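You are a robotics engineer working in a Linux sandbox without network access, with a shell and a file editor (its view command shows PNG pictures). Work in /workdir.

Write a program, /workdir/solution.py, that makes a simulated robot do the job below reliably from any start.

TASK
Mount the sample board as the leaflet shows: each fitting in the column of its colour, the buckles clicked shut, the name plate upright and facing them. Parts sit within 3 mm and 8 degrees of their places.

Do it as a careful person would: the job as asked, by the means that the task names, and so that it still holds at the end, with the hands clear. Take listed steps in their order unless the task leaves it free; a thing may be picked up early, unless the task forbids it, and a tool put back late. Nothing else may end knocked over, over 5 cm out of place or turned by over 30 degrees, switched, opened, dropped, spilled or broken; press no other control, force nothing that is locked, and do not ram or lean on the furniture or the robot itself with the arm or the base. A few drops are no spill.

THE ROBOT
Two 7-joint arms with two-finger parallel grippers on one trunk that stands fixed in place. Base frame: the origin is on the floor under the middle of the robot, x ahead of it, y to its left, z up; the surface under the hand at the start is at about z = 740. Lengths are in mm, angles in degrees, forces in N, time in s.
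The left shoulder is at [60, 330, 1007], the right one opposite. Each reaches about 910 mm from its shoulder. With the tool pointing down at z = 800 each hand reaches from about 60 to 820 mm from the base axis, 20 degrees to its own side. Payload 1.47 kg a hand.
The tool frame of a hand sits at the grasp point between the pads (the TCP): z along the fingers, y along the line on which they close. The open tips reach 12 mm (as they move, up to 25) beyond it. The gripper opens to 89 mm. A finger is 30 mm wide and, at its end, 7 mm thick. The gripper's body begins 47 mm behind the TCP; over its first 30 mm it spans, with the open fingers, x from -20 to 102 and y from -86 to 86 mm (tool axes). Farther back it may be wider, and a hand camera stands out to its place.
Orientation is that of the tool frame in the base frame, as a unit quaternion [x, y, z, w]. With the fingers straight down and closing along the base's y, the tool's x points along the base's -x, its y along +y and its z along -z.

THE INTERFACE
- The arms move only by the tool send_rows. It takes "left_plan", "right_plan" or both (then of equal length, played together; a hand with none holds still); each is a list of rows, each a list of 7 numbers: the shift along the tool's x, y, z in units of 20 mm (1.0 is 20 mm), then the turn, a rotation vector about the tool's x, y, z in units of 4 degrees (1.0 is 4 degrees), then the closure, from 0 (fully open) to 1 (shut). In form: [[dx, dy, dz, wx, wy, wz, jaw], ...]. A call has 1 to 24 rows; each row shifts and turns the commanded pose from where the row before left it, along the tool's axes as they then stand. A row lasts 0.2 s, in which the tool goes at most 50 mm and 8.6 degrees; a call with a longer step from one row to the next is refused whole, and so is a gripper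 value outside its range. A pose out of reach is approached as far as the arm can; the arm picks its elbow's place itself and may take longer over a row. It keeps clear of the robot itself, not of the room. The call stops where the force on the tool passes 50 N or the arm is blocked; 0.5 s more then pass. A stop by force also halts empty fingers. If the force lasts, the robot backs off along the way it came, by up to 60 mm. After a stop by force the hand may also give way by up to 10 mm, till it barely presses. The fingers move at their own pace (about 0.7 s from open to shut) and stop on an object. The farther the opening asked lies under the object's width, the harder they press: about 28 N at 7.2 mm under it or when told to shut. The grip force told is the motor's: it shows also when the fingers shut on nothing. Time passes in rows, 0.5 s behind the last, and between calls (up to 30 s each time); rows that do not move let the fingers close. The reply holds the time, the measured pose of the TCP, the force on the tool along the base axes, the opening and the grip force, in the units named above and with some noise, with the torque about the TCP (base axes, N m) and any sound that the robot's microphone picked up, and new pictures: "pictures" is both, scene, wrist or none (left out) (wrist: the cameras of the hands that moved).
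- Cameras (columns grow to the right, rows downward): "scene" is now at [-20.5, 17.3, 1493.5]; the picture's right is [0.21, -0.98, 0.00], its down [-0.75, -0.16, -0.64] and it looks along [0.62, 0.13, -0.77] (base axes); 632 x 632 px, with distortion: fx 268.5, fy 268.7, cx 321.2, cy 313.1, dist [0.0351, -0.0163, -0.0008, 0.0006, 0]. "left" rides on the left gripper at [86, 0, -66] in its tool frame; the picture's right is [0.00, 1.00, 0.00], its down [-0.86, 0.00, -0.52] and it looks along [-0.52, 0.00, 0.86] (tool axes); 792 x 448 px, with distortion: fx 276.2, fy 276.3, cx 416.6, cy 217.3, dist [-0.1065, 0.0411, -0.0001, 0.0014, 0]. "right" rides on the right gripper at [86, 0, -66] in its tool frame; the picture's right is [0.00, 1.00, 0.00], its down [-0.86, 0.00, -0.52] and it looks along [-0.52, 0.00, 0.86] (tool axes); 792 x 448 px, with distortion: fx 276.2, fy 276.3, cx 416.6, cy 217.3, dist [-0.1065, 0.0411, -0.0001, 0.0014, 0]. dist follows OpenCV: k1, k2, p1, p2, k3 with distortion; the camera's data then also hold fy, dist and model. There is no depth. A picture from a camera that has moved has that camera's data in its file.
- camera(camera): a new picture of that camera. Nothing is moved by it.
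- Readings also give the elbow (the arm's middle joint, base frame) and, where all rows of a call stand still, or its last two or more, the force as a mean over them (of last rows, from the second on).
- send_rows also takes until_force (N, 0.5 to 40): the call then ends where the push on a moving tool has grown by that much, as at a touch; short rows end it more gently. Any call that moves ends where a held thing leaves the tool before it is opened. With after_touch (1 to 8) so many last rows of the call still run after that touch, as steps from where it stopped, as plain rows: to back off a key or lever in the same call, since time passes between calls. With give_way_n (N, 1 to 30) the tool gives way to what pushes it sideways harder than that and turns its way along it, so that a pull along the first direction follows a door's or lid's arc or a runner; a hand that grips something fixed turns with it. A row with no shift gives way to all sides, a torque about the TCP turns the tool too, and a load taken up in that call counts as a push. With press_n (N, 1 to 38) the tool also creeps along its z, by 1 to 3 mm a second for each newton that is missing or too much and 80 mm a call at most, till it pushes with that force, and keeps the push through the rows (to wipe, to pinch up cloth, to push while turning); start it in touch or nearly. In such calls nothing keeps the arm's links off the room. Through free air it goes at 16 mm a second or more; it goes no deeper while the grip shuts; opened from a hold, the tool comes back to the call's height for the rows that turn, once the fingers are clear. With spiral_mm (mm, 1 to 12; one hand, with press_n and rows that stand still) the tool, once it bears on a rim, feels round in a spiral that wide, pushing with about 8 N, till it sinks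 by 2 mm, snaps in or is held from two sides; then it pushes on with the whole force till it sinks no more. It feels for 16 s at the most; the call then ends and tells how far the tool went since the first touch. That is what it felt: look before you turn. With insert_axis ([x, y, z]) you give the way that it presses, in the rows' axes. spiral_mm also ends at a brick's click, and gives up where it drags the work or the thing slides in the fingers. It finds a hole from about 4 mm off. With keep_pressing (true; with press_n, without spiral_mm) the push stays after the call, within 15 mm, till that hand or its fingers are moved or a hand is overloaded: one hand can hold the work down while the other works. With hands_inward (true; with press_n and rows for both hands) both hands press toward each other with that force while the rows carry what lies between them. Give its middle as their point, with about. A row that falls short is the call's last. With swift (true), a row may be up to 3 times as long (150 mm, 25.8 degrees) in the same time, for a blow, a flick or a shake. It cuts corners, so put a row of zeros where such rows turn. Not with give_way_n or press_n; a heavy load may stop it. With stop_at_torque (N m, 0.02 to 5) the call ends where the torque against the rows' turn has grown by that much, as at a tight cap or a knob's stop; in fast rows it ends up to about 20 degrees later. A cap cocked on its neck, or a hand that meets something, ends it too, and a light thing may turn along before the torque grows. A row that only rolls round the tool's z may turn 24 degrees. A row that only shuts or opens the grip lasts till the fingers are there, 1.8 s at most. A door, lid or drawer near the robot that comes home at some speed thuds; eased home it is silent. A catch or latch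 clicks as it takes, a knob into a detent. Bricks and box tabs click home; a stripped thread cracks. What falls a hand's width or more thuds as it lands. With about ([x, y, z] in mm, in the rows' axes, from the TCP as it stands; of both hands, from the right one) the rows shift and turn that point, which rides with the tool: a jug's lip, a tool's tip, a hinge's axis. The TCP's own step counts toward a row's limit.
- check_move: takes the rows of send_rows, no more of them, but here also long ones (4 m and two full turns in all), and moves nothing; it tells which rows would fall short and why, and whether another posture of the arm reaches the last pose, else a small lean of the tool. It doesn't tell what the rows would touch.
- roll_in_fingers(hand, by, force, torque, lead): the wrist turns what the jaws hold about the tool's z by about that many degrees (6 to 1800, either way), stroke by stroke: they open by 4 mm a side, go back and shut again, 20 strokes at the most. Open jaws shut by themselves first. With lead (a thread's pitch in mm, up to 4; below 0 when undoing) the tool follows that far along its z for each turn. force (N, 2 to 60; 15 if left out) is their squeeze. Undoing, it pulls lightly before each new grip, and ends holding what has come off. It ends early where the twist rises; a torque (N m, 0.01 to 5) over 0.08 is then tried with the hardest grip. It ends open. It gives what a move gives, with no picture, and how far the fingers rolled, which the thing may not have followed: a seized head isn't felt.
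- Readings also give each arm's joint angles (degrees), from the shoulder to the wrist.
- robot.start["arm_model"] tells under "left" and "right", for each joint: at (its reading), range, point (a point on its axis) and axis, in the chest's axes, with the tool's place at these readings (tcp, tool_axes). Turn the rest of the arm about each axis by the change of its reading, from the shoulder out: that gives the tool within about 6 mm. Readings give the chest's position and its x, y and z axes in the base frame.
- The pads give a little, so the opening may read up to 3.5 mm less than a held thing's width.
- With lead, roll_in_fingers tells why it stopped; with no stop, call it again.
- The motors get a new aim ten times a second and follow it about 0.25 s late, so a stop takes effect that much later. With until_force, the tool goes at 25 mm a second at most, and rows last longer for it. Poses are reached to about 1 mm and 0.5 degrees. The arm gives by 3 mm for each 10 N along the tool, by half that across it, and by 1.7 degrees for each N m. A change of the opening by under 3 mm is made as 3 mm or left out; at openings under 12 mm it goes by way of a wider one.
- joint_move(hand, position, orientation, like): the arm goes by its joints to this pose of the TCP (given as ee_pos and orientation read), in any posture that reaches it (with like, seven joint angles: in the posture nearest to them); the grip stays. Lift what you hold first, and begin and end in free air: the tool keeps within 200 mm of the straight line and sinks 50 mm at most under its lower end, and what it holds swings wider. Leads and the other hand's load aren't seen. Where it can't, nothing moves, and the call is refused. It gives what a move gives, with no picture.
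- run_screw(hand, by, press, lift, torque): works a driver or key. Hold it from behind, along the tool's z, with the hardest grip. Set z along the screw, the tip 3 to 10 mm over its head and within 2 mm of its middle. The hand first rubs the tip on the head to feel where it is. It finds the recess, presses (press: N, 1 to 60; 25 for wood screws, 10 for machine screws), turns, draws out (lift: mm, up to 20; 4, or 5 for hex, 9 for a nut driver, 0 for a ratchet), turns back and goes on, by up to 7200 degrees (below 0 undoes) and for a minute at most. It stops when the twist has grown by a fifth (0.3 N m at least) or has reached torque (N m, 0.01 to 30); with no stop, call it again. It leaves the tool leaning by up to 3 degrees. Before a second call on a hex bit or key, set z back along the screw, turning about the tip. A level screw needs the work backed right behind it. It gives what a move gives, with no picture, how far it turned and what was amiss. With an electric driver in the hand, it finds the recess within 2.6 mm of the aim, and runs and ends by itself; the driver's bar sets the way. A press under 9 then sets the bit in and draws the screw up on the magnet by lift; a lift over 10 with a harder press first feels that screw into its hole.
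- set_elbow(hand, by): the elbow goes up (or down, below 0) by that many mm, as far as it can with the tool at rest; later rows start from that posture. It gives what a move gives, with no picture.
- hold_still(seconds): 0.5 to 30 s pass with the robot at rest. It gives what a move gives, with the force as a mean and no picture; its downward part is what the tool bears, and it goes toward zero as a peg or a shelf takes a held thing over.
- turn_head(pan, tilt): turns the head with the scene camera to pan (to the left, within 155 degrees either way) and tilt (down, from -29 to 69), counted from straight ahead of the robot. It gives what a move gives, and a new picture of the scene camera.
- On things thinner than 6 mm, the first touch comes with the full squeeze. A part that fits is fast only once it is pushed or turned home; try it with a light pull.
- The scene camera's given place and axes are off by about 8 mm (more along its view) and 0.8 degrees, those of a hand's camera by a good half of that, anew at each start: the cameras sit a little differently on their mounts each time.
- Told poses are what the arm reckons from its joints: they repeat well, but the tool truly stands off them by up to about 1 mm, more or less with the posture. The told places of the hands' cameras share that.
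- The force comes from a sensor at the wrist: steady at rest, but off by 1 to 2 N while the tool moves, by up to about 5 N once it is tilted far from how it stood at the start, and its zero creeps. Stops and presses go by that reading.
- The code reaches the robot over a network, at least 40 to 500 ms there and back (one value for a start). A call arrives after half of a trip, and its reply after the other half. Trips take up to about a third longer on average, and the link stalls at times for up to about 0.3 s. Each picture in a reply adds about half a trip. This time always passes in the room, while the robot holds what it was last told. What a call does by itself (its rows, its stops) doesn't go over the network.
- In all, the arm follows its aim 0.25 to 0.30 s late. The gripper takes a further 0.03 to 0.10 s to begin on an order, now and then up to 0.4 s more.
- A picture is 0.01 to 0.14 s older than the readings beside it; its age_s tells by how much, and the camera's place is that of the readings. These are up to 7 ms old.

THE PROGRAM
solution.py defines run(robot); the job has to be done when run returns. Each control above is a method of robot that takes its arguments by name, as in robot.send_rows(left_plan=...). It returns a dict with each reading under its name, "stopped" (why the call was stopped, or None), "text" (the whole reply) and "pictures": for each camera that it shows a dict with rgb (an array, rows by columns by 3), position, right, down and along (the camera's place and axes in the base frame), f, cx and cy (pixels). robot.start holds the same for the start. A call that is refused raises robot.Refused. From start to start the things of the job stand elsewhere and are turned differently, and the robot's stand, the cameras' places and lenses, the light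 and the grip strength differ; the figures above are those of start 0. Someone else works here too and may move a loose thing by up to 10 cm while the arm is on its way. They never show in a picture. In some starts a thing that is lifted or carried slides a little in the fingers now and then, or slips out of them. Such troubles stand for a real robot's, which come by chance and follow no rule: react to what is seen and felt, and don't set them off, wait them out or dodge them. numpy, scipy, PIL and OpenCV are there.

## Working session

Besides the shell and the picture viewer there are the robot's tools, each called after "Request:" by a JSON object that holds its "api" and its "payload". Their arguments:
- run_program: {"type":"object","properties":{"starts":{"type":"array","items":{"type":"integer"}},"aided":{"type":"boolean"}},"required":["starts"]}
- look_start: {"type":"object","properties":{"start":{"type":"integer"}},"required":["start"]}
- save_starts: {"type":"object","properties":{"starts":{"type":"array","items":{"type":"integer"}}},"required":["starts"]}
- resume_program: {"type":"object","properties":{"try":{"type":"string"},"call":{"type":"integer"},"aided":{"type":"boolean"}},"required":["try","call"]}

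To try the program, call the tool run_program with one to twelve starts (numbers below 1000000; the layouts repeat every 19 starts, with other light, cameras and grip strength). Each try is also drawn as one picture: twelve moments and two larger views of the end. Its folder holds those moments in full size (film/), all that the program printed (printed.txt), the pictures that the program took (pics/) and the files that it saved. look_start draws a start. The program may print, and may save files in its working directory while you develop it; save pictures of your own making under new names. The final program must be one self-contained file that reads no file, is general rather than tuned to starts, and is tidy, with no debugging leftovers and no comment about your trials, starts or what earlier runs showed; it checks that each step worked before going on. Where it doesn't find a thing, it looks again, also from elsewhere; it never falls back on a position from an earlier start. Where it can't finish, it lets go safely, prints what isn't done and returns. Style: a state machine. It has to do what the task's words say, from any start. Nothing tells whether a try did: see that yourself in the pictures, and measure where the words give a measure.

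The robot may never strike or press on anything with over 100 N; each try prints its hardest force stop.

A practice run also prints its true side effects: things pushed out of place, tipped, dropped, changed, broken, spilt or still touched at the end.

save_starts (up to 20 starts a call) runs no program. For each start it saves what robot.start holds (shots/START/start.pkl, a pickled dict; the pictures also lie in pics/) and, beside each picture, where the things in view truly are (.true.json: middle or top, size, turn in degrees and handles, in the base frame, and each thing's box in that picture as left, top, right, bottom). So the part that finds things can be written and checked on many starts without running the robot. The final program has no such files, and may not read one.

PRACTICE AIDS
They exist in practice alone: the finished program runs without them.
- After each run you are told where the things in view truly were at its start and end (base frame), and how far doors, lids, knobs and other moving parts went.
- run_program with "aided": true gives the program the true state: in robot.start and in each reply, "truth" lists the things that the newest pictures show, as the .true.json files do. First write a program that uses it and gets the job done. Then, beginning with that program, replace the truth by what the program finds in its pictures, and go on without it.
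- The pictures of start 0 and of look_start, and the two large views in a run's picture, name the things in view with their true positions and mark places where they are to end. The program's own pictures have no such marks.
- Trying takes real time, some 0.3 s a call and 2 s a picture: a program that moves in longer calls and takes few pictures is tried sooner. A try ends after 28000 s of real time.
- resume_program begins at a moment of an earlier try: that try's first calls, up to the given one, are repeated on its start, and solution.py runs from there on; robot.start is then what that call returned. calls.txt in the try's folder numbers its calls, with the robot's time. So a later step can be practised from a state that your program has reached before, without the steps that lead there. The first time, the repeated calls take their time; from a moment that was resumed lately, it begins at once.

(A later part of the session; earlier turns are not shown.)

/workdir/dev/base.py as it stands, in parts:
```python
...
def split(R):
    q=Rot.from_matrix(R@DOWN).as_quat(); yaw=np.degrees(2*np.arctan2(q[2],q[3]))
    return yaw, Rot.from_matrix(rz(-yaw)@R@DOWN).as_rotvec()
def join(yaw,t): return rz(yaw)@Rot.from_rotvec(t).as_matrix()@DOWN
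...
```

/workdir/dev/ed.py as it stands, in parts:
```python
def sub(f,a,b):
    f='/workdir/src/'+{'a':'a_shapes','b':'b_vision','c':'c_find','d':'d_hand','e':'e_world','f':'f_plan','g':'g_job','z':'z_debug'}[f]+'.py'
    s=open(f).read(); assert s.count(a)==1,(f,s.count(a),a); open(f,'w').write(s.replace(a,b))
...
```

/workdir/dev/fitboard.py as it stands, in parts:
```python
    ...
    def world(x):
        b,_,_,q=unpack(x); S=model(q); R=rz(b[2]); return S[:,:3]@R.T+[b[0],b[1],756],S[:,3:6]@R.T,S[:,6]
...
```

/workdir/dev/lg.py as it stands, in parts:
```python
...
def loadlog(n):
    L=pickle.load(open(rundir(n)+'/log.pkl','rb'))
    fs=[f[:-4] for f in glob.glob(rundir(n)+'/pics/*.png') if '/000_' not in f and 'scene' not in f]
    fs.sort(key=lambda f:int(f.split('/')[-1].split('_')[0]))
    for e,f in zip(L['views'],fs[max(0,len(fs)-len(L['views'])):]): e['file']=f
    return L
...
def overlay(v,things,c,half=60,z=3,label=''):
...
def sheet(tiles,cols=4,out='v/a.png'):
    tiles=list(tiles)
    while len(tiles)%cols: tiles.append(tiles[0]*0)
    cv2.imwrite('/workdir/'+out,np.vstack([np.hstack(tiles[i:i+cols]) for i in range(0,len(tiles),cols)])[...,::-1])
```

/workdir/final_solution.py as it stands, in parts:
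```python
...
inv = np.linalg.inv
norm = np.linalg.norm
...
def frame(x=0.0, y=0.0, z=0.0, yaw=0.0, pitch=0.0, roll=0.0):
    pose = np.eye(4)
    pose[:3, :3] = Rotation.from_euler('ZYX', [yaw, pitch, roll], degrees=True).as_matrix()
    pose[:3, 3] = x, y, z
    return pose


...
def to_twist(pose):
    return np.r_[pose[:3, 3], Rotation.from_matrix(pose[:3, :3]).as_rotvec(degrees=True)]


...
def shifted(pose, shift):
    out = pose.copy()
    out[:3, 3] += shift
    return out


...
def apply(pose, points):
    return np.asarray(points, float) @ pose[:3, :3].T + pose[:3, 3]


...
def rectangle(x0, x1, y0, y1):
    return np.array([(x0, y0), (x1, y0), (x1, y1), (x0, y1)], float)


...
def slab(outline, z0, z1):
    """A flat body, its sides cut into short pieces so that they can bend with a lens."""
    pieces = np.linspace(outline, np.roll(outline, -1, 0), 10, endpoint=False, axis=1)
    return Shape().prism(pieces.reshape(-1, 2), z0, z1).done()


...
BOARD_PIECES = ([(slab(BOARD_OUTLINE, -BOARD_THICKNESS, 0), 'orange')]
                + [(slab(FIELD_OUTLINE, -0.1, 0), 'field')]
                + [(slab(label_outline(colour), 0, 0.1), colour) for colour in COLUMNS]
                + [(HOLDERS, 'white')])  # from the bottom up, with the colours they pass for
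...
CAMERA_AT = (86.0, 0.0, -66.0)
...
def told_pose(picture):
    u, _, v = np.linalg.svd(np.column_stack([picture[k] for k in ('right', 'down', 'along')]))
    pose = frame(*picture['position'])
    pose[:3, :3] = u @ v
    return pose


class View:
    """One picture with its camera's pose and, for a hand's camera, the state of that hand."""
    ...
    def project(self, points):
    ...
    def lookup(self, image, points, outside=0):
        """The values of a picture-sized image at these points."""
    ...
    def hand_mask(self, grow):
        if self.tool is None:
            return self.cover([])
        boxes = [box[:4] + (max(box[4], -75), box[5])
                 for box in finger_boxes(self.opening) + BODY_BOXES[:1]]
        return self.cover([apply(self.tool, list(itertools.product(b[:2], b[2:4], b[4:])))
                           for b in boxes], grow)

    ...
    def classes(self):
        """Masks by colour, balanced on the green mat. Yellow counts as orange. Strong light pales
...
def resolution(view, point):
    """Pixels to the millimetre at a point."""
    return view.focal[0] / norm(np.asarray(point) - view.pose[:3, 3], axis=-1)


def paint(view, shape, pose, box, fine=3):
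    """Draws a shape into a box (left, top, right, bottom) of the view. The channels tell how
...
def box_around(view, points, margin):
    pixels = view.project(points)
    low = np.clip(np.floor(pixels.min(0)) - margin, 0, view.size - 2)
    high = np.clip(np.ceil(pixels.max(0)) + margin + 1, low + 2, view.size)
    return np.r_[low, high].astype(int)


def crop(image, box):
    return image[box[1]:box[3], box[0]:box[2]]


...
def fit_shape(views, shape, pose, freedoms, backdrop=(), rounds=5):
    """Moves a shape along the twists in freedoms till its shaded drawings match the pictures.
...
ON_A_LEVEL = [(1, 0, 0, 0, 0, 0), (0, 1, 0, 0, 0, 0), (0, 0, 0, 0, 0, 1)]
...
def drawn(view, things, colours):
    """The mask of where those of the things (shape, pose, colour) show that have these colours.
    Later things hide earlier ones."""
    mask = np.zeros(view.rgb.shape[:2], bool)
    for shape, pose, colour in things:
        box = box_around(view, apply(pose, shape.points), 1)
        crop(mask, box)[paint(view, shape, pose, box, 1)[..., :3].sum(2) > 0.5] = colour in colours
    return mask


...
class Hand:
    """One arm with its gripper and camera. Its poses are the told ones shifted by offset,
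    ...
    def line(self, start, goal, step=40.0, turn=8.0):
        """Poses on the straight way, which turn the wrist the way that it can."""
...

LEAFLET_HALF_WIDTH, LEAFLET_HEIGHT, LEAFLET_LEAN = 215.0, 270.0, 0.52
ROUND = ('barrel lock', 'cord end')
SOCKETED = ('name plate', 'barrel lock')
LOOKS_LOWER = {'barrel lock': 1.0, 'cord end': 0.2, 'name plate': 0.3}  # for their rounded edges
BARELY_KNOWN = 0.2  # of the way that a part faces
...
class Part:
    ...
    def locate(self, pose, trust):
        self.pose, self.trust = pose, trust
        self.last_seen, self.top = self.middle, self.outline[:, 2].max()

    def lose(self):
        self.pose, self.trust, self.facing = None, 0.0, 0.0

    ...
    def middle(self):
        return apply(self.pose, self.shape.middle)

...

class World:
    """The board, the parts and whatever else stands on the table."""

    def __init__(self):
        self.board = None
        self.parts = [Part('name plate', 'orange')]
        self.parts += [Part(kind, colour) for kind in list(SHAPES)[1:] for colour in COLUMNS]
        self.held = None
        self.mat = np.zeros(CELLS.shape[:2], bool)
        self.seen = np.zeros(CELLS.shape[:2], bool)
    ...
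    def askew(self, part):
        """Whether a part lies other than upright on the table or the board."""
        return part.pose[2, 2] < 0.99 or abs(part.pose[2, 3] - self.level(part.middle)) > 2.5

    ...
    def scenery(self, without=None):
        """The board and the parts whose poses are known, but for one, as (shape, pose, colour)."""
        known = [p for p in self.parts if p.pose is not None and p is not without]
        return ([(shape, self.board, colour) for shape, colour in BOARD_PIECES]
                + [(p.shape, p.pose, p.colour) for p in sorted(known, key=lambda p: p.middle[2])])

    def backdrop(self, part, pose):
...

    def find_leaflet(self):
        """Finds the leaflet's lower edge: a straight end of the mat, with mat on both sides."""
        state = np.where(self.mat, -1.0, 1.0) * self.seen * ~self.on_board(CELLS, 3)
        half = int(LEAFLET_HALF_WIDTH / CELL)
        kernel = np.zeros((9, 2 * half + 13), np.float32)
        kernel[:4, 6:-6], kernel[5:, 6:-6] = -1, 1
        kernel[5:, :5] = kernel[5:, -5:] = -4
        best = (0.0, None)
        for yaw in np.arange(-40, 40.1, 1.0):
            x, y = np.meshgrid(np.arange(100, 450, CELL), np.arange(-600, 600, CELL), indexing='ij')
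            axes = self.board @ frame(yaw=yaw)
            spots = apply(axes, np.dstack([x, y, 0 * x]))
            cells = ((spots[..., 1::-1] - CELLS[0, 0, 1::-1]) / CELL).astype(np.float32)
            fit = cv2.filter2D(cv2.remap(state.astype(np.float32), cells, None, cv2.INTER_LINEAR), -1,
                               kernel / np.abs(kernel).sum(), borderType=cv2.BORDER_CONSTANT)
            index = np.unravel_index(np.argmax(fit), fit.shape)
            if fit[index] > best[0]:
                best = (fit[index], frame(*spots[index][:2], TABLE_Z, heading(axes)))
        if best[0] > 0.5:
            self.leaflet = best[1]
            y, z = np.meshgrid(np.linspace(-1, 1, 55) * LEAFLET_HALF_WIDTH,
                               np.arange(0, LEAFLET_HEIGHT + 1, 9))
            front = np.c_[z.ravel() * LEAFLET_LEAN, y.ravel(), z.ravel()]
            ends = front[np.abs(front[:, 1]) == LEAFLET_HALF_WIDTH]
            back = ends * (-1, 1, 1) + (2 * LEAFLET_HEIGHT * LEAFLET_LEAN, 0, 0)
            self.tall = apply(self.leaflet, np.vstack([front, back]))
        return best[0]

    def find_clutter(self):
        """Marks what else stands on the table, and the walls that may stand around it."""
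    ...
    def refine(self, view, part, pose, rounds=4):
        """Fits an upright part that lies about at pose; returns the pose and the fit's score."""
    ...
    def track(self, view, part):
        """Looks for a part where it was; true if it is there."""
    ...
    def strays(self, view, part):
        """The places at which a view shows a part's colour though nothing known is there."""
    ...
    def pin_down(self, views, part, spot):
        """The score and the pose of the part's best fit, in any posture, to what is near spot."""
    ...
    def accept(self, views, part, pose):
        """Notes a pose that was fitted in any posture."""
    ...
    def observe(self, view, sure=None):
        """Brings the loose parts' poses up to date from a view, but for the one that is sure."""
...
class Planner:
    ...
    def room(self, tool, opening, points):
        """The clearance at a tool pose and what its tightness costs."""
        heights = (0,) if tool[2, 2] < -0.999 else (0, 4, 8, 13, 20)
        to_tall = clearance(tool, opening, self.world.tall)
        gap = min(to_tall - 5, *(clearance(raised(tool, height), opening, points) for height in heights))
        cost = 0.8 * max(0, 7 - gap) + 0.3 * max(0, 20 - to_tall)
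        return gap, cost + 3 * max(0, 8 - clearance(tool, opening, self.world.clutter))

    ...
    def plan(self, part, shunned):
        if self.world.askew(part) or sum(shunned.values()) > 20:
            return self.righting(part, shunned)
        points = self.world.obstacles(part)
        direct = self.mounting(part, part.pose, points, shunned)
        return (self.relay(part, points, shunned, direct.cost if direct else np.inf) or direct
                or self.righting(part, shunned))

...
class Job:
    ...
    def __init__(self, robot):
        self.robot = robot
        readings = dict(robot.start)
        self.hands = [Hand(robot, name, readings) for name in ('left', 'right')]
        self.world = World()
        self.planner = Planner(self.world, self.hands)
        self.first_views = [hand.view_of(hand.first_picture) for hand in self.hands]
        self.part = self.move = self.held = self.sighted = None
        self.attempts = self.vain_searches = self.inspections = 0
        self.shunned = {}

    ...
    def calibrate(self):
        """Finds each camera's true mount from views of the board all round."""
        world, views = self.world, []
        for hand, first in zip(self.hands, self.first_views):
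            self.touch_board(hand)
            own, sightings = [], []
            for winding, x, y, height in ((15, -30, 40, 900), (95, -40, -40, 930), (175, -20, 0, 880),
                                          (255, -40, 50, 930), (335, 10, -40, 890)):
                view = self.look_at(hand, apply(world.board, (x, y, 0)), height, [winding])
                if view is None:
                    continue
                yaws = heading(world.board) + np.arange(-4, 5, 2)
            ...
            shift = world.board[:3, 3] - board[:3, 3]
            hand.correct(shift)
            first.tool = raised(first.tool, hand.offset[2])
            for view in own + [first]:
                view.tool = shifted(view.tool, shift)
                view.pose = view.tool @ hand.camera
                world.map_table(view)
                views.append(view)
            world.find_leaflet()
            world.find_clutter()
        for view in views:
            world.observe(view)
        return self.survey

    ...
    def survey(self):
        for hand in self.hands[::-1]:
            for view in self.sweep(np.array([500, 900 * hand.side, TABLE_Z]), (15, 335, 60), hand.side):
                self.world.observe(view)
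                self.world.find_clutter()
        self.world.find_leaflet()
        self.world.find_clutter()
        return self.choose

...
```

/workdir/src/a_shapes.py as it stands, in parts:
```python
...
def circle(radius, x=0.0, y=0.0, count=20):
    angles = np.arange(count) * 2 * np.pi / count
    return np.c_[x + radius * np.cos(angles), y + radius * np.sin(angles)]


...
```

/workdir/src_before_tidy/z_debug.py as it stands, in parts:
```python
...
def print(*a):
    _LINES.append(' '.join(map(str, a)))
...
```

```bash
cd /workdir && cat > /tmp/u.py <<'E'
exec(open('/workdir/dev/lg.py').read())
L=loadlog('40'); S=L['snaps'][402]
d='/workdir/runs/039_start171015'
mount=np.eye(4); mount[:3,:3]=np.array([[0,1,0],[-.857,0,-.515],[-.515,0,.857]]).T; mount[:3,3]=CAMERA_AT
def vw(n):
    f=glob.glob(f'{d}/pics/{n}_*.png')[0][:-4]
    p=json.load(open(f+'.json')); p['rgb']=cv2.imread(f+'.png')[...,::-1]
    h=S['hands'][f.endswith('right')]
    tool=shifted(told_pose(p)@inv(mount),h['offset']); return View(p,tool@h['camera'],tool)
w=World(); w.board,w.leaflet,w.tall,w.clutter=S['board'],S['leaflet'],S['tall'],S['clutter']
w.mat,w.seen,w.sharp=[np.unpackbits(m)[:w.mat.size].reshape(w.mat.shape)>0 for m in S['maps']]
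for p,dd in zip(w.parts,S['parts']):
    p.__dict__.update(dd)
    if p.pose is not None: p.locate(p.pose,p.trust)
part=[p for p in w.parts if p.name=='white strap ring'][0]; print(part.pose[:3,3]); part.lose()
class R: pass
r=R(); r.start=dict(S['start'],pictures={n:dict(position=(0,0,0),right=(1,0,0),down=(0,1,0),along=(0,0,1),rgb=np.zeros((448,792,3),'u1'),f=276.2,cx=416.6,cy=217.3,dist=[-0.1065,0.0411,0,0,0]) for n in ('left','right')})
rd={n+k:v for n in ('left','right') for k,v in (('_orientation',[0,1,0,0]),('_ee_pos',[400,0,1000]),('_width',89))}
hands=[Hand(r,n,rd) for n in ('left','right')]
for h,dd in zip(hands,S['hands']): h.__dict__.update(dd)
P=Planner(w,hands)
E
cat > /tmp/u2.py <<'E'
exec(open('/tmp/u.py').read())
import os
print(sorted(int(os.path.basename(f).split('_')[0]) for f in glob.glob(d+'/pics/*left.png'))[-70:])
for ns in ((393,395,397),(389,391,393)):
  try:
    vs=[vw(n) for n in ns]
  except IndexError: continue
  for v in vs: print(w.strays(v,part))
  sc,pose=w.pin_down(vs,part,np.array([798,197,748.]))
  w.accept(vs,part,pose); print(part.pose, w.askew(part)); m=P.plan(part,{}); print(m and m.__dict__)
E
python /tmp/u2.py
```

```text
[813.04 416.1  740.  ]
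[203, 207, 278, 287, 293, 297, 306, 308, 310, 313, 315, 317, 319, 321, 324, 326, 328, 330, 332, 334, 337, 389, 391, 393, 396, 398, 400, 402, 404, 406, 419, 421, 423, 430, 453, 455, 457, 459, 468, 470, 476, 485, 487, 489, 495, 497, 500, 502, 510, 512, 514, 520, 523, 525, 527, 529, 531, 533, 535, 537, 539, 542, 544, 546, 552, 554, 556, 563, 569, 571]
[array([808.63, 139.65, 748.  ])]
[array([806.04, 177.97, 748.  ])]
[]
pinned white strap ring [798. 197. 748.] 0.3995017484801929 807.7887423204617 [[ -0.78   0.43   0.44 826.14]
 [ -0.45  -0.89   0.07 185.64]
 [  0.42  -0.15   0.89 737.72]
 [  0.     0.     0.     1.  ]]
[[ -0.78   0.43   0.44 826.14]
 [ -0.45  -0.89   0.07 185.64]
 [  0.42  -0.15   0.89 737.72]
 [  0.     0.     0.     1.  ]] True
None
```

```bash
cd /workdir && cat > /tmp/u3.py <<'E'
exec(open('/tmp/u.py').read())
ring=np.array([798,197,744.])
tiles=[]
for n in (389,391,393,396,398):
    v=vw(n); c=v.project(ring)
    tiles.append(overlay(v,[],c,70,2,str(n)))
for n in (389,391,393,396,398):
    v=vw(n); c=v.project(ring); cl=v.classes
    v.rgb[:]=0; v.rgb[cl['mat']]=(0,120,0); v.rgb[cl['white']]=(255,255,255); v.rgb[cl['orange']]=(255,128,0); v.rgb[cl['field']]=(80,80,160)
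    for p in v.project(w.tall[(w.tall[:,2]<760)]): cv2.circle(v.rgb,tuple(int(a) for a in p),1,(255,0,0),-1)
    tiles.append(overlay(v,[],c,70,2,str(n)))
sheet(tiles,5)
E
python /tmp/u3.py; cat src/a_shapes.py | sed -n '1,330p'
```

```text
[813.04 416.1  740.  ]
"""Mounts the sample board in the leaflet's order.

Lengths are in mm and angles in degrees; poses are 4x4 matrices, in the base
frame unless named otherwise. The board's frame lies in the middle of its top,
x from the labels to the name plate. A part's frame lies in the middle of its
underside and has the board's axes once the part is mounted.
"""
import copy
import itertools

import cv2
import numpy as np
from scipy.ndimage import gaussian_filter1d, map_coordinates
from scipy.optimize import least_squares, linear_sum_assignment
from scipy.spatial.transform import Rotation

inv = np.linalg.inv
norm = np.linalg.norm


# ---------------------------------------------------------------- poses

def frame(x=0.0, y=0.0, z=0.0, yaw=0.0, pitch=0.0, roll=0.0):
    pose = np.eye(4)
    pose[:3, :3] = Rotation.from_euler('ZYX', [yaw, pitch, roll], degrees=True).as_matrix()
    pose[:3, 3] = x, y, z
    return pose


def from_twist(twist):
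    """The pose of a shift and a rotation vector."""
    pose = np.eye(4)
    pose[:3, :3] = cv2.Rodrigues(np.radians(np.asarray(twist[3:], float)))[0]
    pose[:3, 3] = twist[:3]
    return pose


def to_twist(pose):
    return np.r_[pose[:3, 3], Rotation.from_matrix(pose[:3, :3]).as_rotvec(degrees=True)]


def nudged(pose, twist):
    """The pose shifted along, and turned about, the base axes at its own origin."""
    out = pose.copy()
    out[:3, :3] = from_twist(twist)[:3, :3] @ pose[:3, :3]
    out[:3, 3] += twist[:3]
    return out


def shifted(pose, shift):
    out = pose.copy()
    out[:3, 3] += shift
    return out


def raised(pose, height):
    return shifted(pose, (0.0, 0.0, height))


def difference(pose, origin):
    """The twist that nudges origin to pose."""
    turn = Rotation.from_matrix(pose[:3, :3] @ origin[:3, :3].T)
    return np.r_[pose[:3, 3] - origin[:3, 3], turn.as_rotvec(degrees=True)]


def apply(pose, points):
    return np.asarray(points, float) @ pose[:3, :3].T + pose[:3, 3]


def heading(pose):
    return np.degrees(np.arctan2(pose[1, 0], pose[0, 0]))


def wrap(angle):
    return (angle + 180.0) % 360.0 - 180.0


def turned_like(pose, other):
    """The pose or its half turn, whichever heads more like the other."""
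    return pose if abs(wrap(heading(pose) - heading(other))) <= 90 else pose @ frame(yaw=180)


# ---------------------------------------------------------------- shapes

def rectangle(x0, x1, y0, y1):
    return np.array([(x0, y0), (x1, y0), (x1, y1), (x0, y1)], float)


def circle(radius, x=0.0, y=0.0, count=20):
    angles = np.arange(count) * 2 * np.pi / count
    return np.c_[x + radius * np.cos(angles), y + radius * np.sin(angles)]


def around(point, radius=18.0):
    """Four points round a point, on its level."""
    return point + np.c_[circle(radius, count=4), np.zeros(4)]


def dee(back, straight, front, half_width):
    """A D's outline: flat at x = back, with straight sides up to x = straight."""
    angles = np.radians(np.linspace(-90, 90, 15))
    bow = np.c_[straight + (front - straight) * np.cos(angles), half_width * np.sin(angles)]
    return np.vstack([[(back, -half_width)], bow, [(back, half_width)]])


def mirrored(half):
    """A whole outline from its half on the +y side, given from +x to -x."""
    half = np.array(half, float)
    return np.vstack([half, half[::-1] * (1, -1)])


class Shape:
    """Flat faces in groups. Painting goes from the far group to the near one,
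    and within a group from the walls to the caps."""

    def __init__(self):
        self.points = np.zeros((0, 3))
        self.loops, self.normals, self.centres = [], [], []
        self.groups, self.caps, self.inner = [], [], []

    def _ring(self, outline, z):
        first = len(self.points)
        self.points = np.vstack([self.points, np.c_[outline, np.broadcast_to(z, len(outline))]])
        return np.arange(first, len(self.points))

    def _face(self, loops, normal, group, cap, inner=False):
        self.loops.append(loops)
        self.normals.append(np.array(normal) / norm(normal))
        self.centres.append(self.points[loops[0]].mean(0))
        self.groups.append(group)
        self.caps.append(cap)
        self.inner.append(inner)

    def _walls(self, low, high, group, inner):
        for i in range(len(low)):
            quad = np.array([low[i - 1], low[i], high[i], high[i - 1]])
            a, b, c, d = self.points[quad]
            self._face([quad], np.cross(c - a, d - b) * (-1 if inner else 1), group, False, inner)

    def tube(self, levels, holes=(), group=0):
        """A body through anticlockwise outlines at rising heights, with holes right through it."""
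        rings = [self._ring(outline, z) for z, outline in levels]
        for low, high in zip(rings, rings[1:]):
            self._walls(low, high, group, False)
        bottom, top = [rings[0]], [rings[-1]]
        for hole in holes:
            bottom.append(self._ring(hole, levels[0][0]))
            top.append(self._ring(hole, levels[-1][0]))
            self._walls(bottom[-1], top[-1], group, True)
        self._face(bottom, (0, 0, -1), group, True)
        self._face(top, (0, 0, 1), group, True)
        return self

    def prism(self, outline, z0, z1, holes=(), group=0):
        return self.tube([(z0, outline), (z1, outline)], holes, group)

    def opening(self, points, normal, group=0):
        """A dark opening in a wall."""
        self._face([self._ring(points[:, :2], points[:, 2])], normal, group, True, True)
        return self

    def done(self):
        self.normals, self.centres = np.array(self.normals), np.array(self.centres)
        self.groups, self.caps, self.inner = map(np.array, (self.groups, self.caps, self.inner))
        self.group_centres = np.array([self.centres[self.groups == g].mean(0) for g in self.groups])
        self.low, self.high = self.points.min(0), self.points.max(0)
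        self.middle = (self.low + self.high) / 2
        return self

    def above(self, z):
        """What shows of the shape when it stands z deep in a socket."""
        shape = copy.copy(self)
        shape.points = np.maximum(self.points, (-np.inf, -np.inf, z))
        return shape


PLATE_HEIGHT, LETTERING_Z = 32.0, 20.5
LOCK_HOLE_Z = 15.2


def plate_shape(_):
    return Shape().prism(rectangle(-5, 5, -50, 50), 0, PLATE_HEIGHT).done()


def lock_shape(_):
    shape = Shape()
    for group, (radius, z0, z1) in enumerate(((8.0, 0, 21), (5.3, 21, 25), (7.3, 25, 30))):
        shape.prism(circle(radius), z0, z1, group=group)
    y, z = circle(2.6, 0, LOCK_HOLE_Z, 12).T
    for side in (1, -1):
        shape.opening(np.c_[side * np.sqrt(64 - y ** 2), y, z], (side, 0, 0))
    return shape.done()


def cord_end_shape(_):
    profile = ((0, 7.5), (5, 7.9), (12, 7.3), (19, 6.0))
    shape = Shape().tube([(z, circle(radius)) for z, radius in profile], [circle(3.2)])
    return shape.opening(np.c_[circle(5.0), np.full(20, -0.01)], (0, 0, -1)).done()


def ring_depth(strap):
    return 18.5 + strap * 0.285


def ring_shape(strap):
    back, front = -ring_depth(strap) / 2, ring_depth(strap) / 2
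    hole = dee(back + 4.5, back + 9.5, front - 4.5, strap / 2)
    return Shape().prism(dee(back, back + 9.5, front, strap / 2 + 4.5), 0, 8, [hole]).done()


def slider_shape(strap):
    half = strap / 2
    slots = [rectangle(-8, -2, -half, half), rectangle(2, 8, -half, half)]
    return Shape().prism(rectangle(-12, 12, -half - 4, half + 4), 0, 8, slots).done()


def housing_shape(strap):
    half, wide = strap / 2, strap / 2 + 5
    outline = mirrored([(23, wide - 1), (12, wide - 1), (12, wide), (7, wide), (2, wide - 7),
                        (-8, wide - 7), (-13.5, wide), (-23, wide)])
    shape = Shape().prism(outline, 0, 12, [rectangle(12, 18, -half, half)])
    y, z = rectangle(2 - wide, wide - 2, 2, 10).T
    return shape.opening(np.c_[np.full(4, -23.0), y, z], (-1, 0, 0)).done()


def plug_shape(strap):
    half, wide = strap / 2, strap / 2 + 5
    outline = mirrored([(-2, wide), (-9.3, wide), (-9.3, wide - 1), (-26, wide - 1)])
    shape = Shape().prism(outline, 0, 12, [rectangle(-21, -9.3, -half, half)])
    shape.prism(rectangle(-17, -13.3, -half, half), 3, 9)
    prong = np.array([(-2, -7.3), (26, -7.3), (26, -6), (19, -3.3), (-2, -3.3)]) + (0, wide)
    middle = mirrored([(24, 0.7), (20, 2), (-2, 2)])
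    for outline in (prong, prong[::-1] * (1, -1), middle):
        shape.prism(outline, 2.5, 9.5, group=1)
    return shape.done()


# ---------------------------------------------------------------- the board and its parts

TABLE_Z = 740.0
BOARD_THICKNESS = 16.0
BOARD_HALF = np.array([131.0, 149.0])
FIELD_HALF = np.array([126.5, 144.1])
COLUMNS = {'white': (38.0, -95.0), 'purple': (32.0, 0.0), 'orange': (25.0, 95.0)}  # strap, y
SHAPES = {'name plate': plate_shape, 'barrel lock': lock_shape, 'cord end': cord_end_shape,
          'strap ring': ring_shape, 'strap slider': slider_shape,
          'buckle housing': housing_shape, 'buckle prong': plug_shape}  # in the leaflet's order
HOLDER_HEIGHT = {'name plate': 8.3, 'barrel lock': 7.0, 'cord end': 13.0, 'strap ring': 6.0,
                 'strap slider': 8.0, 'buckle housing': 8.0, 'buckle prong': 10.0}
BOSS_X = 39.4


def place_on_board(kind, colour):
    """Where a part belongs, in the board's frame."""
    if kind == 'name plate':
        return frame(120.5)
    strap, y = COLUMNS[colour]
    x, aside = {'barrel lock': (92.5, 22), 'cord end': (92.5, -22),
                'strap ring': (BOSS_X - 5.45 + ring_depth(strap) / 2, 0), 'strap slider': (6.5, 0),
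                'buckle housing': (-44.5, 0), 'buckle prong': (-65.5, 0)}[kind]
    return frame(x, y + aside)


def label_outline(colour):
    y = COLUMNS[colour][1]
    return rectangle(-124.1, -110.0, y - 37.6, y + 37.6)


def holder_outlines():
    """Outline, holes and height of each holder on the board."""
    holders = [(rectangle(110.5, 130.5, -55, 55), [rectangle(114.8, 126.2, -50.8, 50.8)], 8.3)]
    for strap, y in COLUMNS.values():
        half = strap / 2 - 1.05
        for x in (-29.5, 1.5, 11.5):
            holders.append((rectangle(x - 2.15, x + 2.15, y - half, y + half), [], 8.0))
        front = BOSS_X + ring_depth(strap) - 10.9
        holders.append((dee(BOSS_X, BOSS_X + 3.9, front, half) + (0, y), [], 6.0))
        holders.append((circle(12, 92.5, y + 22), [circle(8.6, 92.5, y + 22)], 7.0))
        holders.append((circle(2.6, 92.5, y - 22, 8), [], 12.5))
    return holders


def holders_shape():
    shape = Shape()
    for outline, holes, height in holder_outlines():
        shape.prism(outline, 0, height, holes)
    return shape.done()


def slab(outline, z0, z1):
    """A flat body, its sides cut into short pieces so that they can bend with a lens."""
    pieces = np.linspace(outline, np.roll(outline, -1, 0), 10, endpoint=False, axis=1)
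    return Shape().prism(pieces.reshape(-1, 2), z0, z1).done()


HOLDERS = holders_shape()
BOARD_OUTLINE = rectangle(*np.outer(BOARD_HALF, (-1, 1)).ravel())
FIELD_OUTLINE = rectangle(*np.outer(FIELD_HALF, (-1, 1)).ravel())
BOARD_PIECES = ([(slab(BOARD_OUTLINE, -BOARD_THICKNESS, 0), 'orange')]
                + [(slab(FIELD_OUTLINE, -0.1, 0), 'field')]
                + [(slab(label_outline(colour), 0, 0.1), colour) for colour in COLUMNS]
                + [(HOLDERS, 'white')])  # from the bottom up, with the colours they pass for


# ---------------------------------------------------------------- the gripper

JAW_SPAN = 88.8
CAMERA_AT = (86.0, 0.0, -66.0)


def tip_depth(opening):
    """How far the finger tips reach beyond the TCP."""
    return np.interp(opening, [0, 8, 22, 36, 49, 62, 76, 89],
                     [24.3, 25.1, 25.3, 24.6, 22.9, 20.7, 17.2, 12.4])


def finger_boxes(opening):
    """The fingers as boxes (x0, x1, y0, y1, z0, z1) in the tool frame."""
    tip, pad = tip_depth(opening), opening / 2
    knuckle = np.interp(opening, [8, 27, 53, 89], [57, 65, 75, 87])
    one = [(pad, pad + 7, tip - 10, tip), (pad, pad + 13, tip - 36, tip - 10),
           (pad, pad + 24, tip - 48, tip - 36), (pad, (pad + 24 + knuckle) / 2, tip - 56, tip - 48),
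           (pad, knuckle, -100, tip - 56)]
    return [(-15, 15, min(s * y0, s * y1), max(s * y0, s * y1), z0, z1)
            for y0, y1, z0, z1 in one for s in (1, -1)]


BODY_BOXES = [(-24, 32, -54, 54, -75, -47), (-40, 40, -54, 54, -330, -62),
              (30, 113, -16, 16, -110, -60), (-58, -30, -30, 30, -125, -78)]
BODY_CORNERS = np.vstack([list(itertools.product(b[:2], b[2:4], b[4:])) for b in BODY_BOXES])
```

View /workdir/v/a.png

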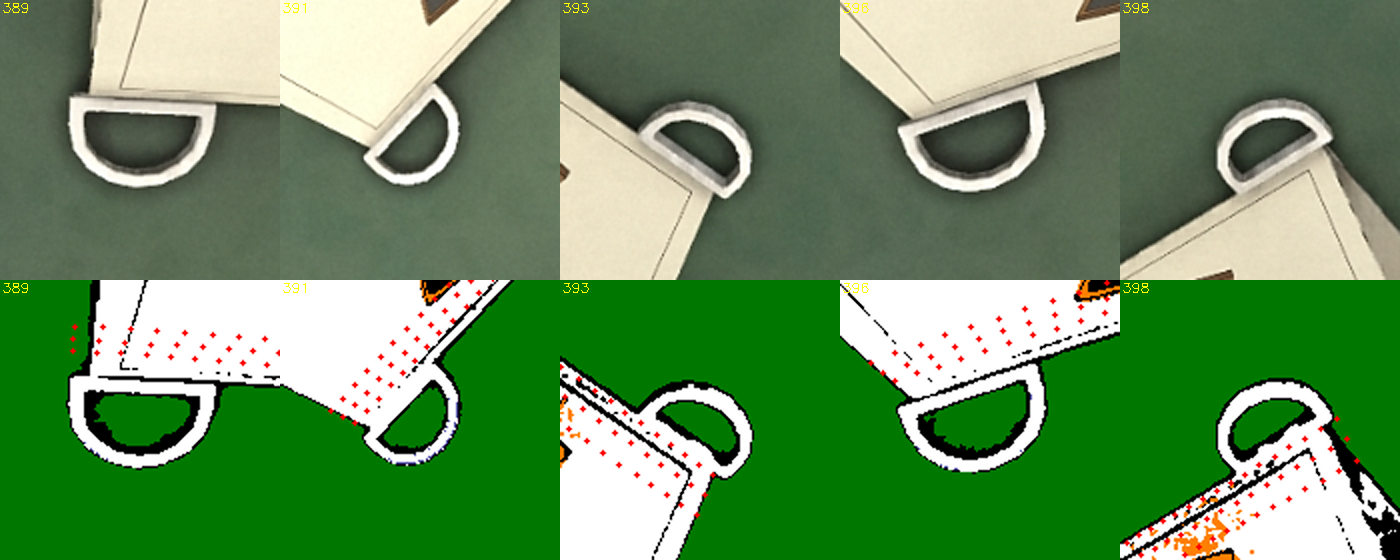

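```bash
cd /workdir && ls runs/039_start171015 runs/040*; python - <<'E'
import json,glob
for f in sorted(glob.glob('/workdir/shots/*/pics/*scene*.true.json'))[:3]:
    J=json.load(open(f)); 
    T=J if isinstance(J,list) else J.get('things',J)
    print(f,[t for t in T if 'leaf' in str(t.get('name',''))])
E
cat > /tmp/u4.py <<'E'
exec(open('/tmp/u.py').read())
vs=[vw(n) for n in (389,391,393,396,398)]
for yaw in (177,):
    pose=frame(798,197,740,yaw)
    for v in vs:
        p2,sc=w.refine(v,part,pose,8); print(to_twist(p2),sc)
    p2,sc=fit_shape(vs,part.shape,pose,ON_A_LEVEL,(),8); print(to_twist(p2),sc, apply(inv(w.leaflet),p2[:3,3]))
    part.locate(p2,2); t=time.time(); m=P.plan(part,{}); print(m and (m.hand.name,m.mounts,m.cost,m.grip.pitch,m.grip.key,m.opening, m.goal[:3,3]),time.time()-t)
    for dx in (-3,-5,-7):
        w.tall=S['tall']+w.leaflet[:3,0]*dx
        t=time.time(); m=P.plan(part,{}); print(dx,m and (m.hand.name,m.mounts,m.cost,m.grip.pitch,m.grip.key,m.opening, m.goal[:3,3]),time.time()-t)
E
python /tmp/u4.py
```

```text
runs/039_start171015:
calls.txt
film
film.png
pics
printed.txt
solution.py

runs/040_start171015:
calls.txt
film
film.png
log.pkl
log.txt
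pics
printed.txt
solution.py
/workdir/shots/0/pics/000_scene.true.json []
/workdir/shots/1/pics/000_scene.true.json []
/workdir/shots/10/pics/000_scene.true.json []
[813.04 416.1  740.  ]
[797.47 198.3  740.     0.     0.   176.69] 0.8098358412172788
[797.42 198.07 740.     0.     0.   177.94] 0.8535292588060256
[797.65 198.31 740.     0.     0.   178.18] 0.8572963959362412
[797.11 198.11 740.     0.     0.   178.11] 0.7932600327216439
[797.65 197.92 740.     0.     0.   178.18] 0.8705858914315745
[797.42 198.1  740.     0.     0.   177.94] 0.8330276792986219 [-20.88 192.13   0.  ]
('left', False, np.float64(84.07423655128873), 45, (0, 45), np.float64(59.0), array([565., -80., 756.])) 0.32678937911987305
-3 ('left', False, np.float64(86.407555853835), 45, (0, 45), np.float64(59.0), array([565., -80., 756.])) 0.32610654830932617
-5 ('left', False, np.float64(9.682586550217533), 55, (12, 55), np.float64(59.0), array([760., 205., 740.])) 0.6577961444854736
-7 ('left', False, np.float64(11.484618273019267), 55, (12, 55), np.float64(59.0), array([760., 205., 740.])) 0.6656842231750488
```

```bash
cd /workdir && cp -r src src_v1 && cat dev/ed.py && python - <<'E'
exec(open('/workdir/dev/ed.py').read())
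sub('a',"from scipy.spatial.transform import Rotation\n","from scipy.spatial.transform import Rotation\nfrom scipy.stats import theilslopes\n")
sub('c',"""    Later things hide earlier ones.\"\"\"
    mask = np.zeros(view.rgb.shape[:2], bool)
    for shape, pose, colour in things:
        box = box_around(view, apply(pose, shape.points), 1)
        crop(mask, box)[paint(view, shape, pose, box, 1)[..., :3].sum(2) > 0.5] = colour in colours
""","""    Later things hide earlier ones; a print passes for any colour.\"\"\"
    mask = np.zeros(view.rgb.shape[:2], bool)
    for shape, pose, colour in things:
        box = box_around(view, apply(pose, shape.points), 1)
        covered = paint(view, shape, pose, box, 1)[..., :3].sum(2) > 0.5
        crop(mask, box)[covered] = colour in (*colours, 'print')
""")
sub('e',"""LEAFLET_HALF_WIDTH, LEAFLET_HEIGHT, LEAFLET_LEAN = 215.0, 270.0, 0.52
""","""LEAFLET_HALF_WIDTH, LEAFLET_HEIGHT, LEAFLET_LEAN = 215.0, 270.0, 0.52
LEAFLET_FOOT = slab(rectangle(0, 100, -LEAFLET_HALF_WIDTH, LEAFLET_HALF_WIDTH), -1, 0)  # its lowest part
LEAFLET_SLOPE = frame(pitch=-np.degrees(np.arctan2(1, LEAFLET_LEAN)))
""")
sub('e',"""        \"\"\"The board and the parts whose poses are known, but for one, as (shape, pose, colour).\"\"\"
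        known = [p for p in self.parts if p.pose is not None and p is not without]
        return ([(shape, self.board, colour) for shape, colour in BOARD_PIECES]
                + [(p.shape, p.pose, p.colour) for p in sorted(known, key=lambda p: p.middle[2])])
""","""        \"\"\"The board, the leaflet and the known parts but for one, as (shape, pose, colour).\"\"\"
        things = [(shape, self.board, colour) for shape, colour in BOARD_PIECES]
        if self.leaflet is not None:
            things.append((LEAFLET_FOOT, self.leaflet @ LEAFLET_SLOPE, 'print'))
        known = [p for p in self.parts if p.pose is not None and p is not without]
        return things + [(p.shape, p.pose, p.colour) for p in sorted(known, key=lambda p: p.middle[2])]
""")
E
cat > /tmp/u5.py <<'E'
exec(open('/workdir/dev/lg.py').read())
from scipy.stats import theilslopes
for d in sorted(glob.glob('/workdir/runs/035_*'))+['/workdir/runs/040_start171015']:
    n=d.split('/')[-1]; L=loadlog(n[:3]+'.'+n.split('start')[1]); S=L['snaps'][min(L['snaps'])]
    mount=np.eye(4); mount[:3,:3]=np.array([[0,1,0],[-.857,0,-.515],[-.515,0,.857]]).T; mount[:3,3]=CAMERA_AT
    x,y=np.meshgrid(np.arange(-20,20.1,0.5),np.linspace(-1,1,41)*(LEAFLET_HALF_WIDTH-15))
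    strip=apply(S['leaflet'],np.dstack([x,y,0*x])); ends=[]; per=[]
    for e in L['views']:
        if e['state'] not in('calibrate','survey'): continue
        p=json.load(open(e['file']+'.json')); p['rgb']=cv2.imread(e['file']+'.png')[...,::-1]
        h=S['hands'][e['hand']=='right']; tool=shifted(told_pose(p)@inv(mount),h['offset']); v=View(p,tool@h['camera'],tool)
        mat=v.lookup(v.classes['mat'],strip,False)
        ok=v.lookup(~v.hand_mask(8),strip,False).all(1)&mat[:,:8].all(1)&~mat[:,-8:].any(1)&(resolution(v,strip[:,0])>0.6)
        en=np.c_[y[ok,0],x[0,mat.sum(1)[ok]]]; ends+=list(en)
        if len(en)>3: per.append((e['state'][0],len(en),np.median(en[:,1])))
    ends=np.array(ends); s,o,*_=theilslopes(ends[:,1],ends[:,0],method='joint')
    print(n,len(ends),ends[:,0].min(),ends[:,0].max(),'off %.1f slope*215 %.1f mad %.2f'%(o,s*215,np.median(abs(ends[:,1]-o-s*ends[:,0]))),' '.join('%s%d:%.1f'%q for q in per))
E
python /tmp/u5.py
```

```text
def sub(f,a,b):
    f='/workdir/src/'+{'a':'a_shapes','b':'b_vision','c':'c_find','d':'d_hand','e':'e_world','f':'f_plan','g':'g_job','z':'z_debug'}[f]+'.py'
    s=open(f).read(); assert s.count(a)==1,(f,s.count(a),a); open(f,'w').write(s.replace(a,b))
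def between(f,a,b,new):
    f='/workdir/src/'+{'a':'a_shapes','b':'b_vision','c':'c_find','d':'d_hand','e':'e_world','f':'f_plan','g':'g_job','z':'z_debug'}[f]+'.py'
    s=open(f).read(); assert s.count(a)==1,(f,s.count(a),a); i=s.index(a); j=s.index(b,i+1) if b else len(s); open(f,'w').write(s[:i]+new+s[j:])
035_start380 200 -200.0 200.0 off -1.0 slope*215 0.8 mad 0.61 c25:0.0 c13:-1.5 c10:-1.5 c19:-0.5 c20:-2.0 c23:-1.5 c16:-2.0 s10:-3.5 s17:-4.0 s13:0.0 s34:-1.0
035_start381 230 -200.0 200.0 off 0.6 slope*215 3.4 mad 1.11 c25:1.5 c24:1.0 c21:2.0 c27:0.5 c26:0.8 c31:0.0 s18:-2.8 s22:-3.5 s16:3.2 s20:3.0
035_start382 246 -200.0 200.0 off -1.7 slope*215 -1.5 mad 0.75 c26:-0.2 c27:-1.0 c20:-0.5 c29:-2.0 c30:-1.8 c25:-4.5 c28:-1.5 s26:-3.5 s13:-1.5 s22:-2.0
035_start383 285 -200.0 200.0 off -2.3 slope*215 -1.0 mad 1.36 c26:1.0 c25:0.0 c18:0.0 c28:-1.0 c30:-2.5 c26:-3.5 c7:-2.0 c30:-3.0 s10:-2.0 s23:-3.5 s24:-4.0 s22:-1.5 s16:-2.8
035_start384 233 -200.0 200.0 off -0.7 slope*215 -3.1 mad 1.36 c29:2.0 c21:0.0 c19:-1.5 c22:0.8 c29:-2.5 c28:-1.0 c10:-4.5 c25:-2.5 s14:-2.2 s9:-2.5 s27:-0.5
035_start385 205 -200.0 200.0 off -0.5 slope*215 0.0 mad 0.50 c23:0.0 c13:-1.0 c12:0.0 c23:-0.5 c25:0.0 c27:-0.5 c6:-0.8 c26:0.5 s15:-1.5 s11:-1.0 s23:-1.5
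035_start386 189 -200.0 200.0 off -3.1 slope*215 1.5 mad 0.71 c27:-1.5 c23:-3.0 c28:-2.5 c25:-3.0 c20:-3.0 c20:-4.0 s21:-6.0 s25:-2.5
035_start387 216 -200.0 200.0 off 1.5 slope*215 -1.9 mad 0.78 c27:3.5 c13:3.0 c13:3.5 c20:1.0 c28:2.0 c24:1.0 c23:1.5 s13:1.5 s15:1.0 s17:1.0 s23:0.0
035_start388 179 -200.0 200.0 off 2.6 slope*215 -2.3 mad 1.22 c24:4.5 c18:4.0 c22:2.2 c26:3.5 c21:0.0 c22:4.0 s21:0.5 s11:0.5 s14:2.5
035_start389 222 -200.0 200.0 off -0.3 slope*215 1.6 mad 0.88 c27:1.0 c21:-1.5 c24:0.0 c30:0.5 c29:-0.5 c27:-0.5 s17:-2.5 s20:-3.5 s20:1.5 s7:0.0
040_start171015 213 -200.0 200.0 off -1.3 slope*215 -2.3 mad 0.79 c27:1.0 c15:0.0 c20:-1.5 c27:-1.5 c23:-1.5 c25:-1.5 s16:-1.5 s16:-1.5 s19:-1.5 s25:-2.0
```

```bash
cd /workdir && python - <<'E'
s=open('/tmp/u5.py').read()
s=s.replace("en=np.c_[y[ok,0],x[0,mat.sum(1)[ok]]]","c=apply(inv(S['leaflet']),v.pose[:3,3]); en=np.c_[y[ok,0],x[0,mat.sum(1)[ok]],np.full(ok.sum(),-c[0]/c[2]),1/resolution(v,strip[ok,0])]")
s=s[:s.index("    ends=np.array(ends)")]+"""    ends=np.array(ends); A=np.c_[np.ones(len(ends)),ends[:,0]/215,ends[:,2]]
    r=least_squares(lambda q:A@q-ends[:,1],np.zeros(3),loss='soft_l1',f_scale=.5)
    print(n,len(ends),r.x,np.median(abs(r.fun)),ends[:,2].min(),ends[:,2].max())
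"""
exec(s)
E
```

```text
035_start380 200 [-3.2   0.98  2.08] 0.7187426476875918 0.359210540861823 1.4953750503320966
035_start381 230 [-1.05  3.82  1.44] 0.9424468648777449 0.33517505392874314 1.5975794234142506
035_start382 246 [-1.8  -1.63  0.01] 0.7576475560348813 0.4487152540906934 1.4942792825638096
035_start383 285 [-4.28 -0.82  2.23] 1.1292464943111944 0.1717328294952277 1.3738578913656374
035_start384 233 [-4.34 -2.61  3.35] 1.3651397407016663 0.22026217889262872 1.3749097575284739
035_start385 205 [-2.43 -0.04  1.66] 0.5363072008840081 0.49397117669509066 1.5468539888550967
035_start386 189 [-4.38  1.72  1.04] 0.6947286445848646 0.48956819466659107 1.5667391268310278
035_start387 216 [-0.13 -1.89  1.63] 0.6333811645517657 0.31140382902293606 1.4205691019577649
035_start388 179 [-2.07 -3.27  3.54] 0.6259002028147467 0.06499381288563343 1.5826355292629997
035_start389 222 [-3.14  1.71  2.54] 0.5167594019736304 0.12505482875406357 1.487776609650882
040_start171015 213 [-2.89 -2.21  1.42] 0.6641381589551711 0.4391103040935385 1.4737005238605898
```

```bash
cd /workdir && python - <<'E'
exec(open('/workdir/dev/ed.py').read())
sub('a',"from scipy.stats import theilslopes\n","")
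sub('e',"""class World:
""","""def fit_leaflet(views, leaflet):
    \"\"\"The leaflet's pose, moved so that its lower edge lies where the views show the mat to end.\"\"\"
    x, y = np.meshgrid(np.arange(-20, 20.1, 0.5), np.linspace(-0.9, 0.9, 41) * LEAFLET_HALF_WIDTH)
    strip, ends = apply(leaflet, np.dstack([x, y, np.full_like(x, LEAFLET_EDGE_Z)])), []
    for view in views:
        mat = view.lookup(view.classes['mat'], strip, False)
        plain = view.lookup(~view.hand_mask(8), strip, False).all(1) & (resolution(view, strip[:, 0]) > 0.6)
        plain &= mat[:, :8].all(1) & ~mat[:, -8:].any(1)
        ends += zip(x[0, mat.sum(1)[plain]], y[plain, 0])
    if len(ends) < 60:
        return leaflet
    x, y = np.transpose(ends)
    offset, yaw = least_squares(lambda line: line[0] - np.radians(line[1]) * y - x, (0, 0), loss='soft_l1').x
    return leaflet @ frame(offset - LEAFLET_EDGE_Z * LEAFLET_LEAN, yaw=yaw)


class World:
""")
sub('e',"LEAFLET_HALF_WIDTH, LEAFLET_HEIGHT, LEAFLET_LEAN = 215.0, 270.0, 0.52","LEAFLET_HALF_WIDTH, LEAFLET_HEIGHT, LEAFLET_LEAN, LEAFLET_EDGE_Z = 215.0, 270.0, 0.52, 2.0")
sub('e',"def find_leaflet(self):","def find_leaflet(self, views):")
sub('e',"self.leaflet = best[1]\n","self.leaflet = fit_leaflet(views, best[1])\n")
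sub('e',"""            self.tall = apply(self.leaflet, np.vstack([front, back]))
        return best[0]
""","""            self.tall = apply(self.leaflet, np.vstack([front, back]))
""")
sub('f',"gap = min(to_tall - 5, ","gap = min(to_tall - 3, ")
sub('g',"""        self.part = self.move = self.held = self.sighted = None
""","""        self.table_views = []
        self.part = self.move = self.held = self.sighted = None
""")
sub('g',"world, views = self.world, []\n        for hand, first","world, views = self.world, self.table_views\n        for hand, first")
sub('g',"            world.find_leaflet()\n","            world.find_leaflet(views)\n")
sub('g',"""                self.world.observe(view)
                self.world.find_clutter()
        self.world.find_leaflet()
""","""                self.table_views.append(view)
                self.world.observe(view)
                self.world.find_clutter()
        self.world.find_leaflet(self.table_views)
""")
E
cat > /tmp/u6.py <<'E'
exec(open('/tmp/u.py').read())
vs=[]
for e in L['views']:
    if e['state'] not in('calibrate','survey'): continue
    p=json.load(open(e['file']+'.json')); p['rgb']=cv2.imread(e['file']+'.png')[...,::-1]
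    h=S['hands'][e['hand']=='right']; tool=shifted(told_pose(p)@inv(mount),h['offset']); vs.append(View(p,tool@h['camera'],tool))
new=fit_leaflet(vs,w.leaflet); print(to_twist(inv(w.leaflet)@new))
w.tall=apply(new@inv(w.leaflet),w.tall); w.leaflet=new; pickle.dump((w.leaflet,w.tall),open('/tmp/leaf.pkl','wb'))
tiles=[]
for ns in ((389,391,393),(393,396,398)):
    vs=[vw(n) for n in ns]; part.lose()
    spots=[s for v in vs for s in w.strays(v,part)]; print(np.array(spots))
    spot=min(spots,key=lambda s:norm(s-(798,197,748)))
    sc,pose=w.pin_down(vs,part,spot)
    w.accept(vs,part,pose); print(to_twist(part.pose), w.askew(part)); m=P.plan(part,{}); print(m and (m.hand.name,m.mounts,m.cost,m.grip.pitch,m.grip.key,m.opening, m.goal[:3,3]))
    for v in vs:
        print(w.track(v,part))
        tiles.append(overlay(v,[(part.shape,part.pose),(LEAFLET_FOOT,w.leaflet@LEAFLET_SLOPE)],v.project(part.middle),100,2))
sheet(tiles,3)
E
python /tmp/u6.py
```

```text
[813.04 416.1  740.  ]
[-4.51  0.    0.    0.    0.    0.64]
[[799.13 198.62 748.  ]
 [793.65 196.77 748.  ]]
pinned white strap ring [799.13 198.62 748.  ] 0.9426322875741842 436.379883642401 [[ -1.    -0.03  -0.02 797.64]
 [  0.03  -1.     0.   198.11]
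 [ -0.02   0.     1.   739.45]
 [  0.     0.     0.     1.  ]]
[797.56 198.12 740.     0.     0.   178.2 ] False
('left', False, np.float64(87.59393419638133), 45, (0, 45), np.float64(59.0), array([565., -80., 756.]))
track white strap ring [-0.05 -0.05  0.    0.    0.   -0.29] 0.9342620388057374 0.8327192336035372
True
track white strap ring [-0.18  0.19  0.    0.    0.   -0.14] 0.9576907723032457 0.8993464052287582
True
track white strap ring [0.21 0.02 0.   0.   0.   0.62] 0.9359318548852429 0.8956743002544529
True
[[798.98 196.96 748.  ]
 [388.89 172.29 748.  ]
 [789.87 202.35 748.  ]]
pinned white strap ring [798.98 196.96 748.  ] 0.9315800887534321 401.52296879999886 [[ -1.    -0.01  -0.02 797.51]
 [  0.01  -1.     0.   197.83]
 [ -0.02   0.     1.   739.88]
 [  0.     0.     0.     1.  ]]
[797.42 197.84 740.     0.     0.   179.67] False
('left', False, np.float64(10.158998040440878), 55, (12, 55), np.float64(59.00000000000003), array([760., 205., 740.]))
track white strap ring [ 0.15  0.52  0.    0.    0.   -1.69] 0.9339150061598652 0.8738853503184714
True
track white strap ring [-0.45 -0.2   0.    0.    0.   -0.01] 0.9276337225084188 0.8100358422939068
True
track white strap ring [ 0.49 -0.26  0.    0.    0.    0.27] 0.9388825807970328 0.8989037758830695
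True
```

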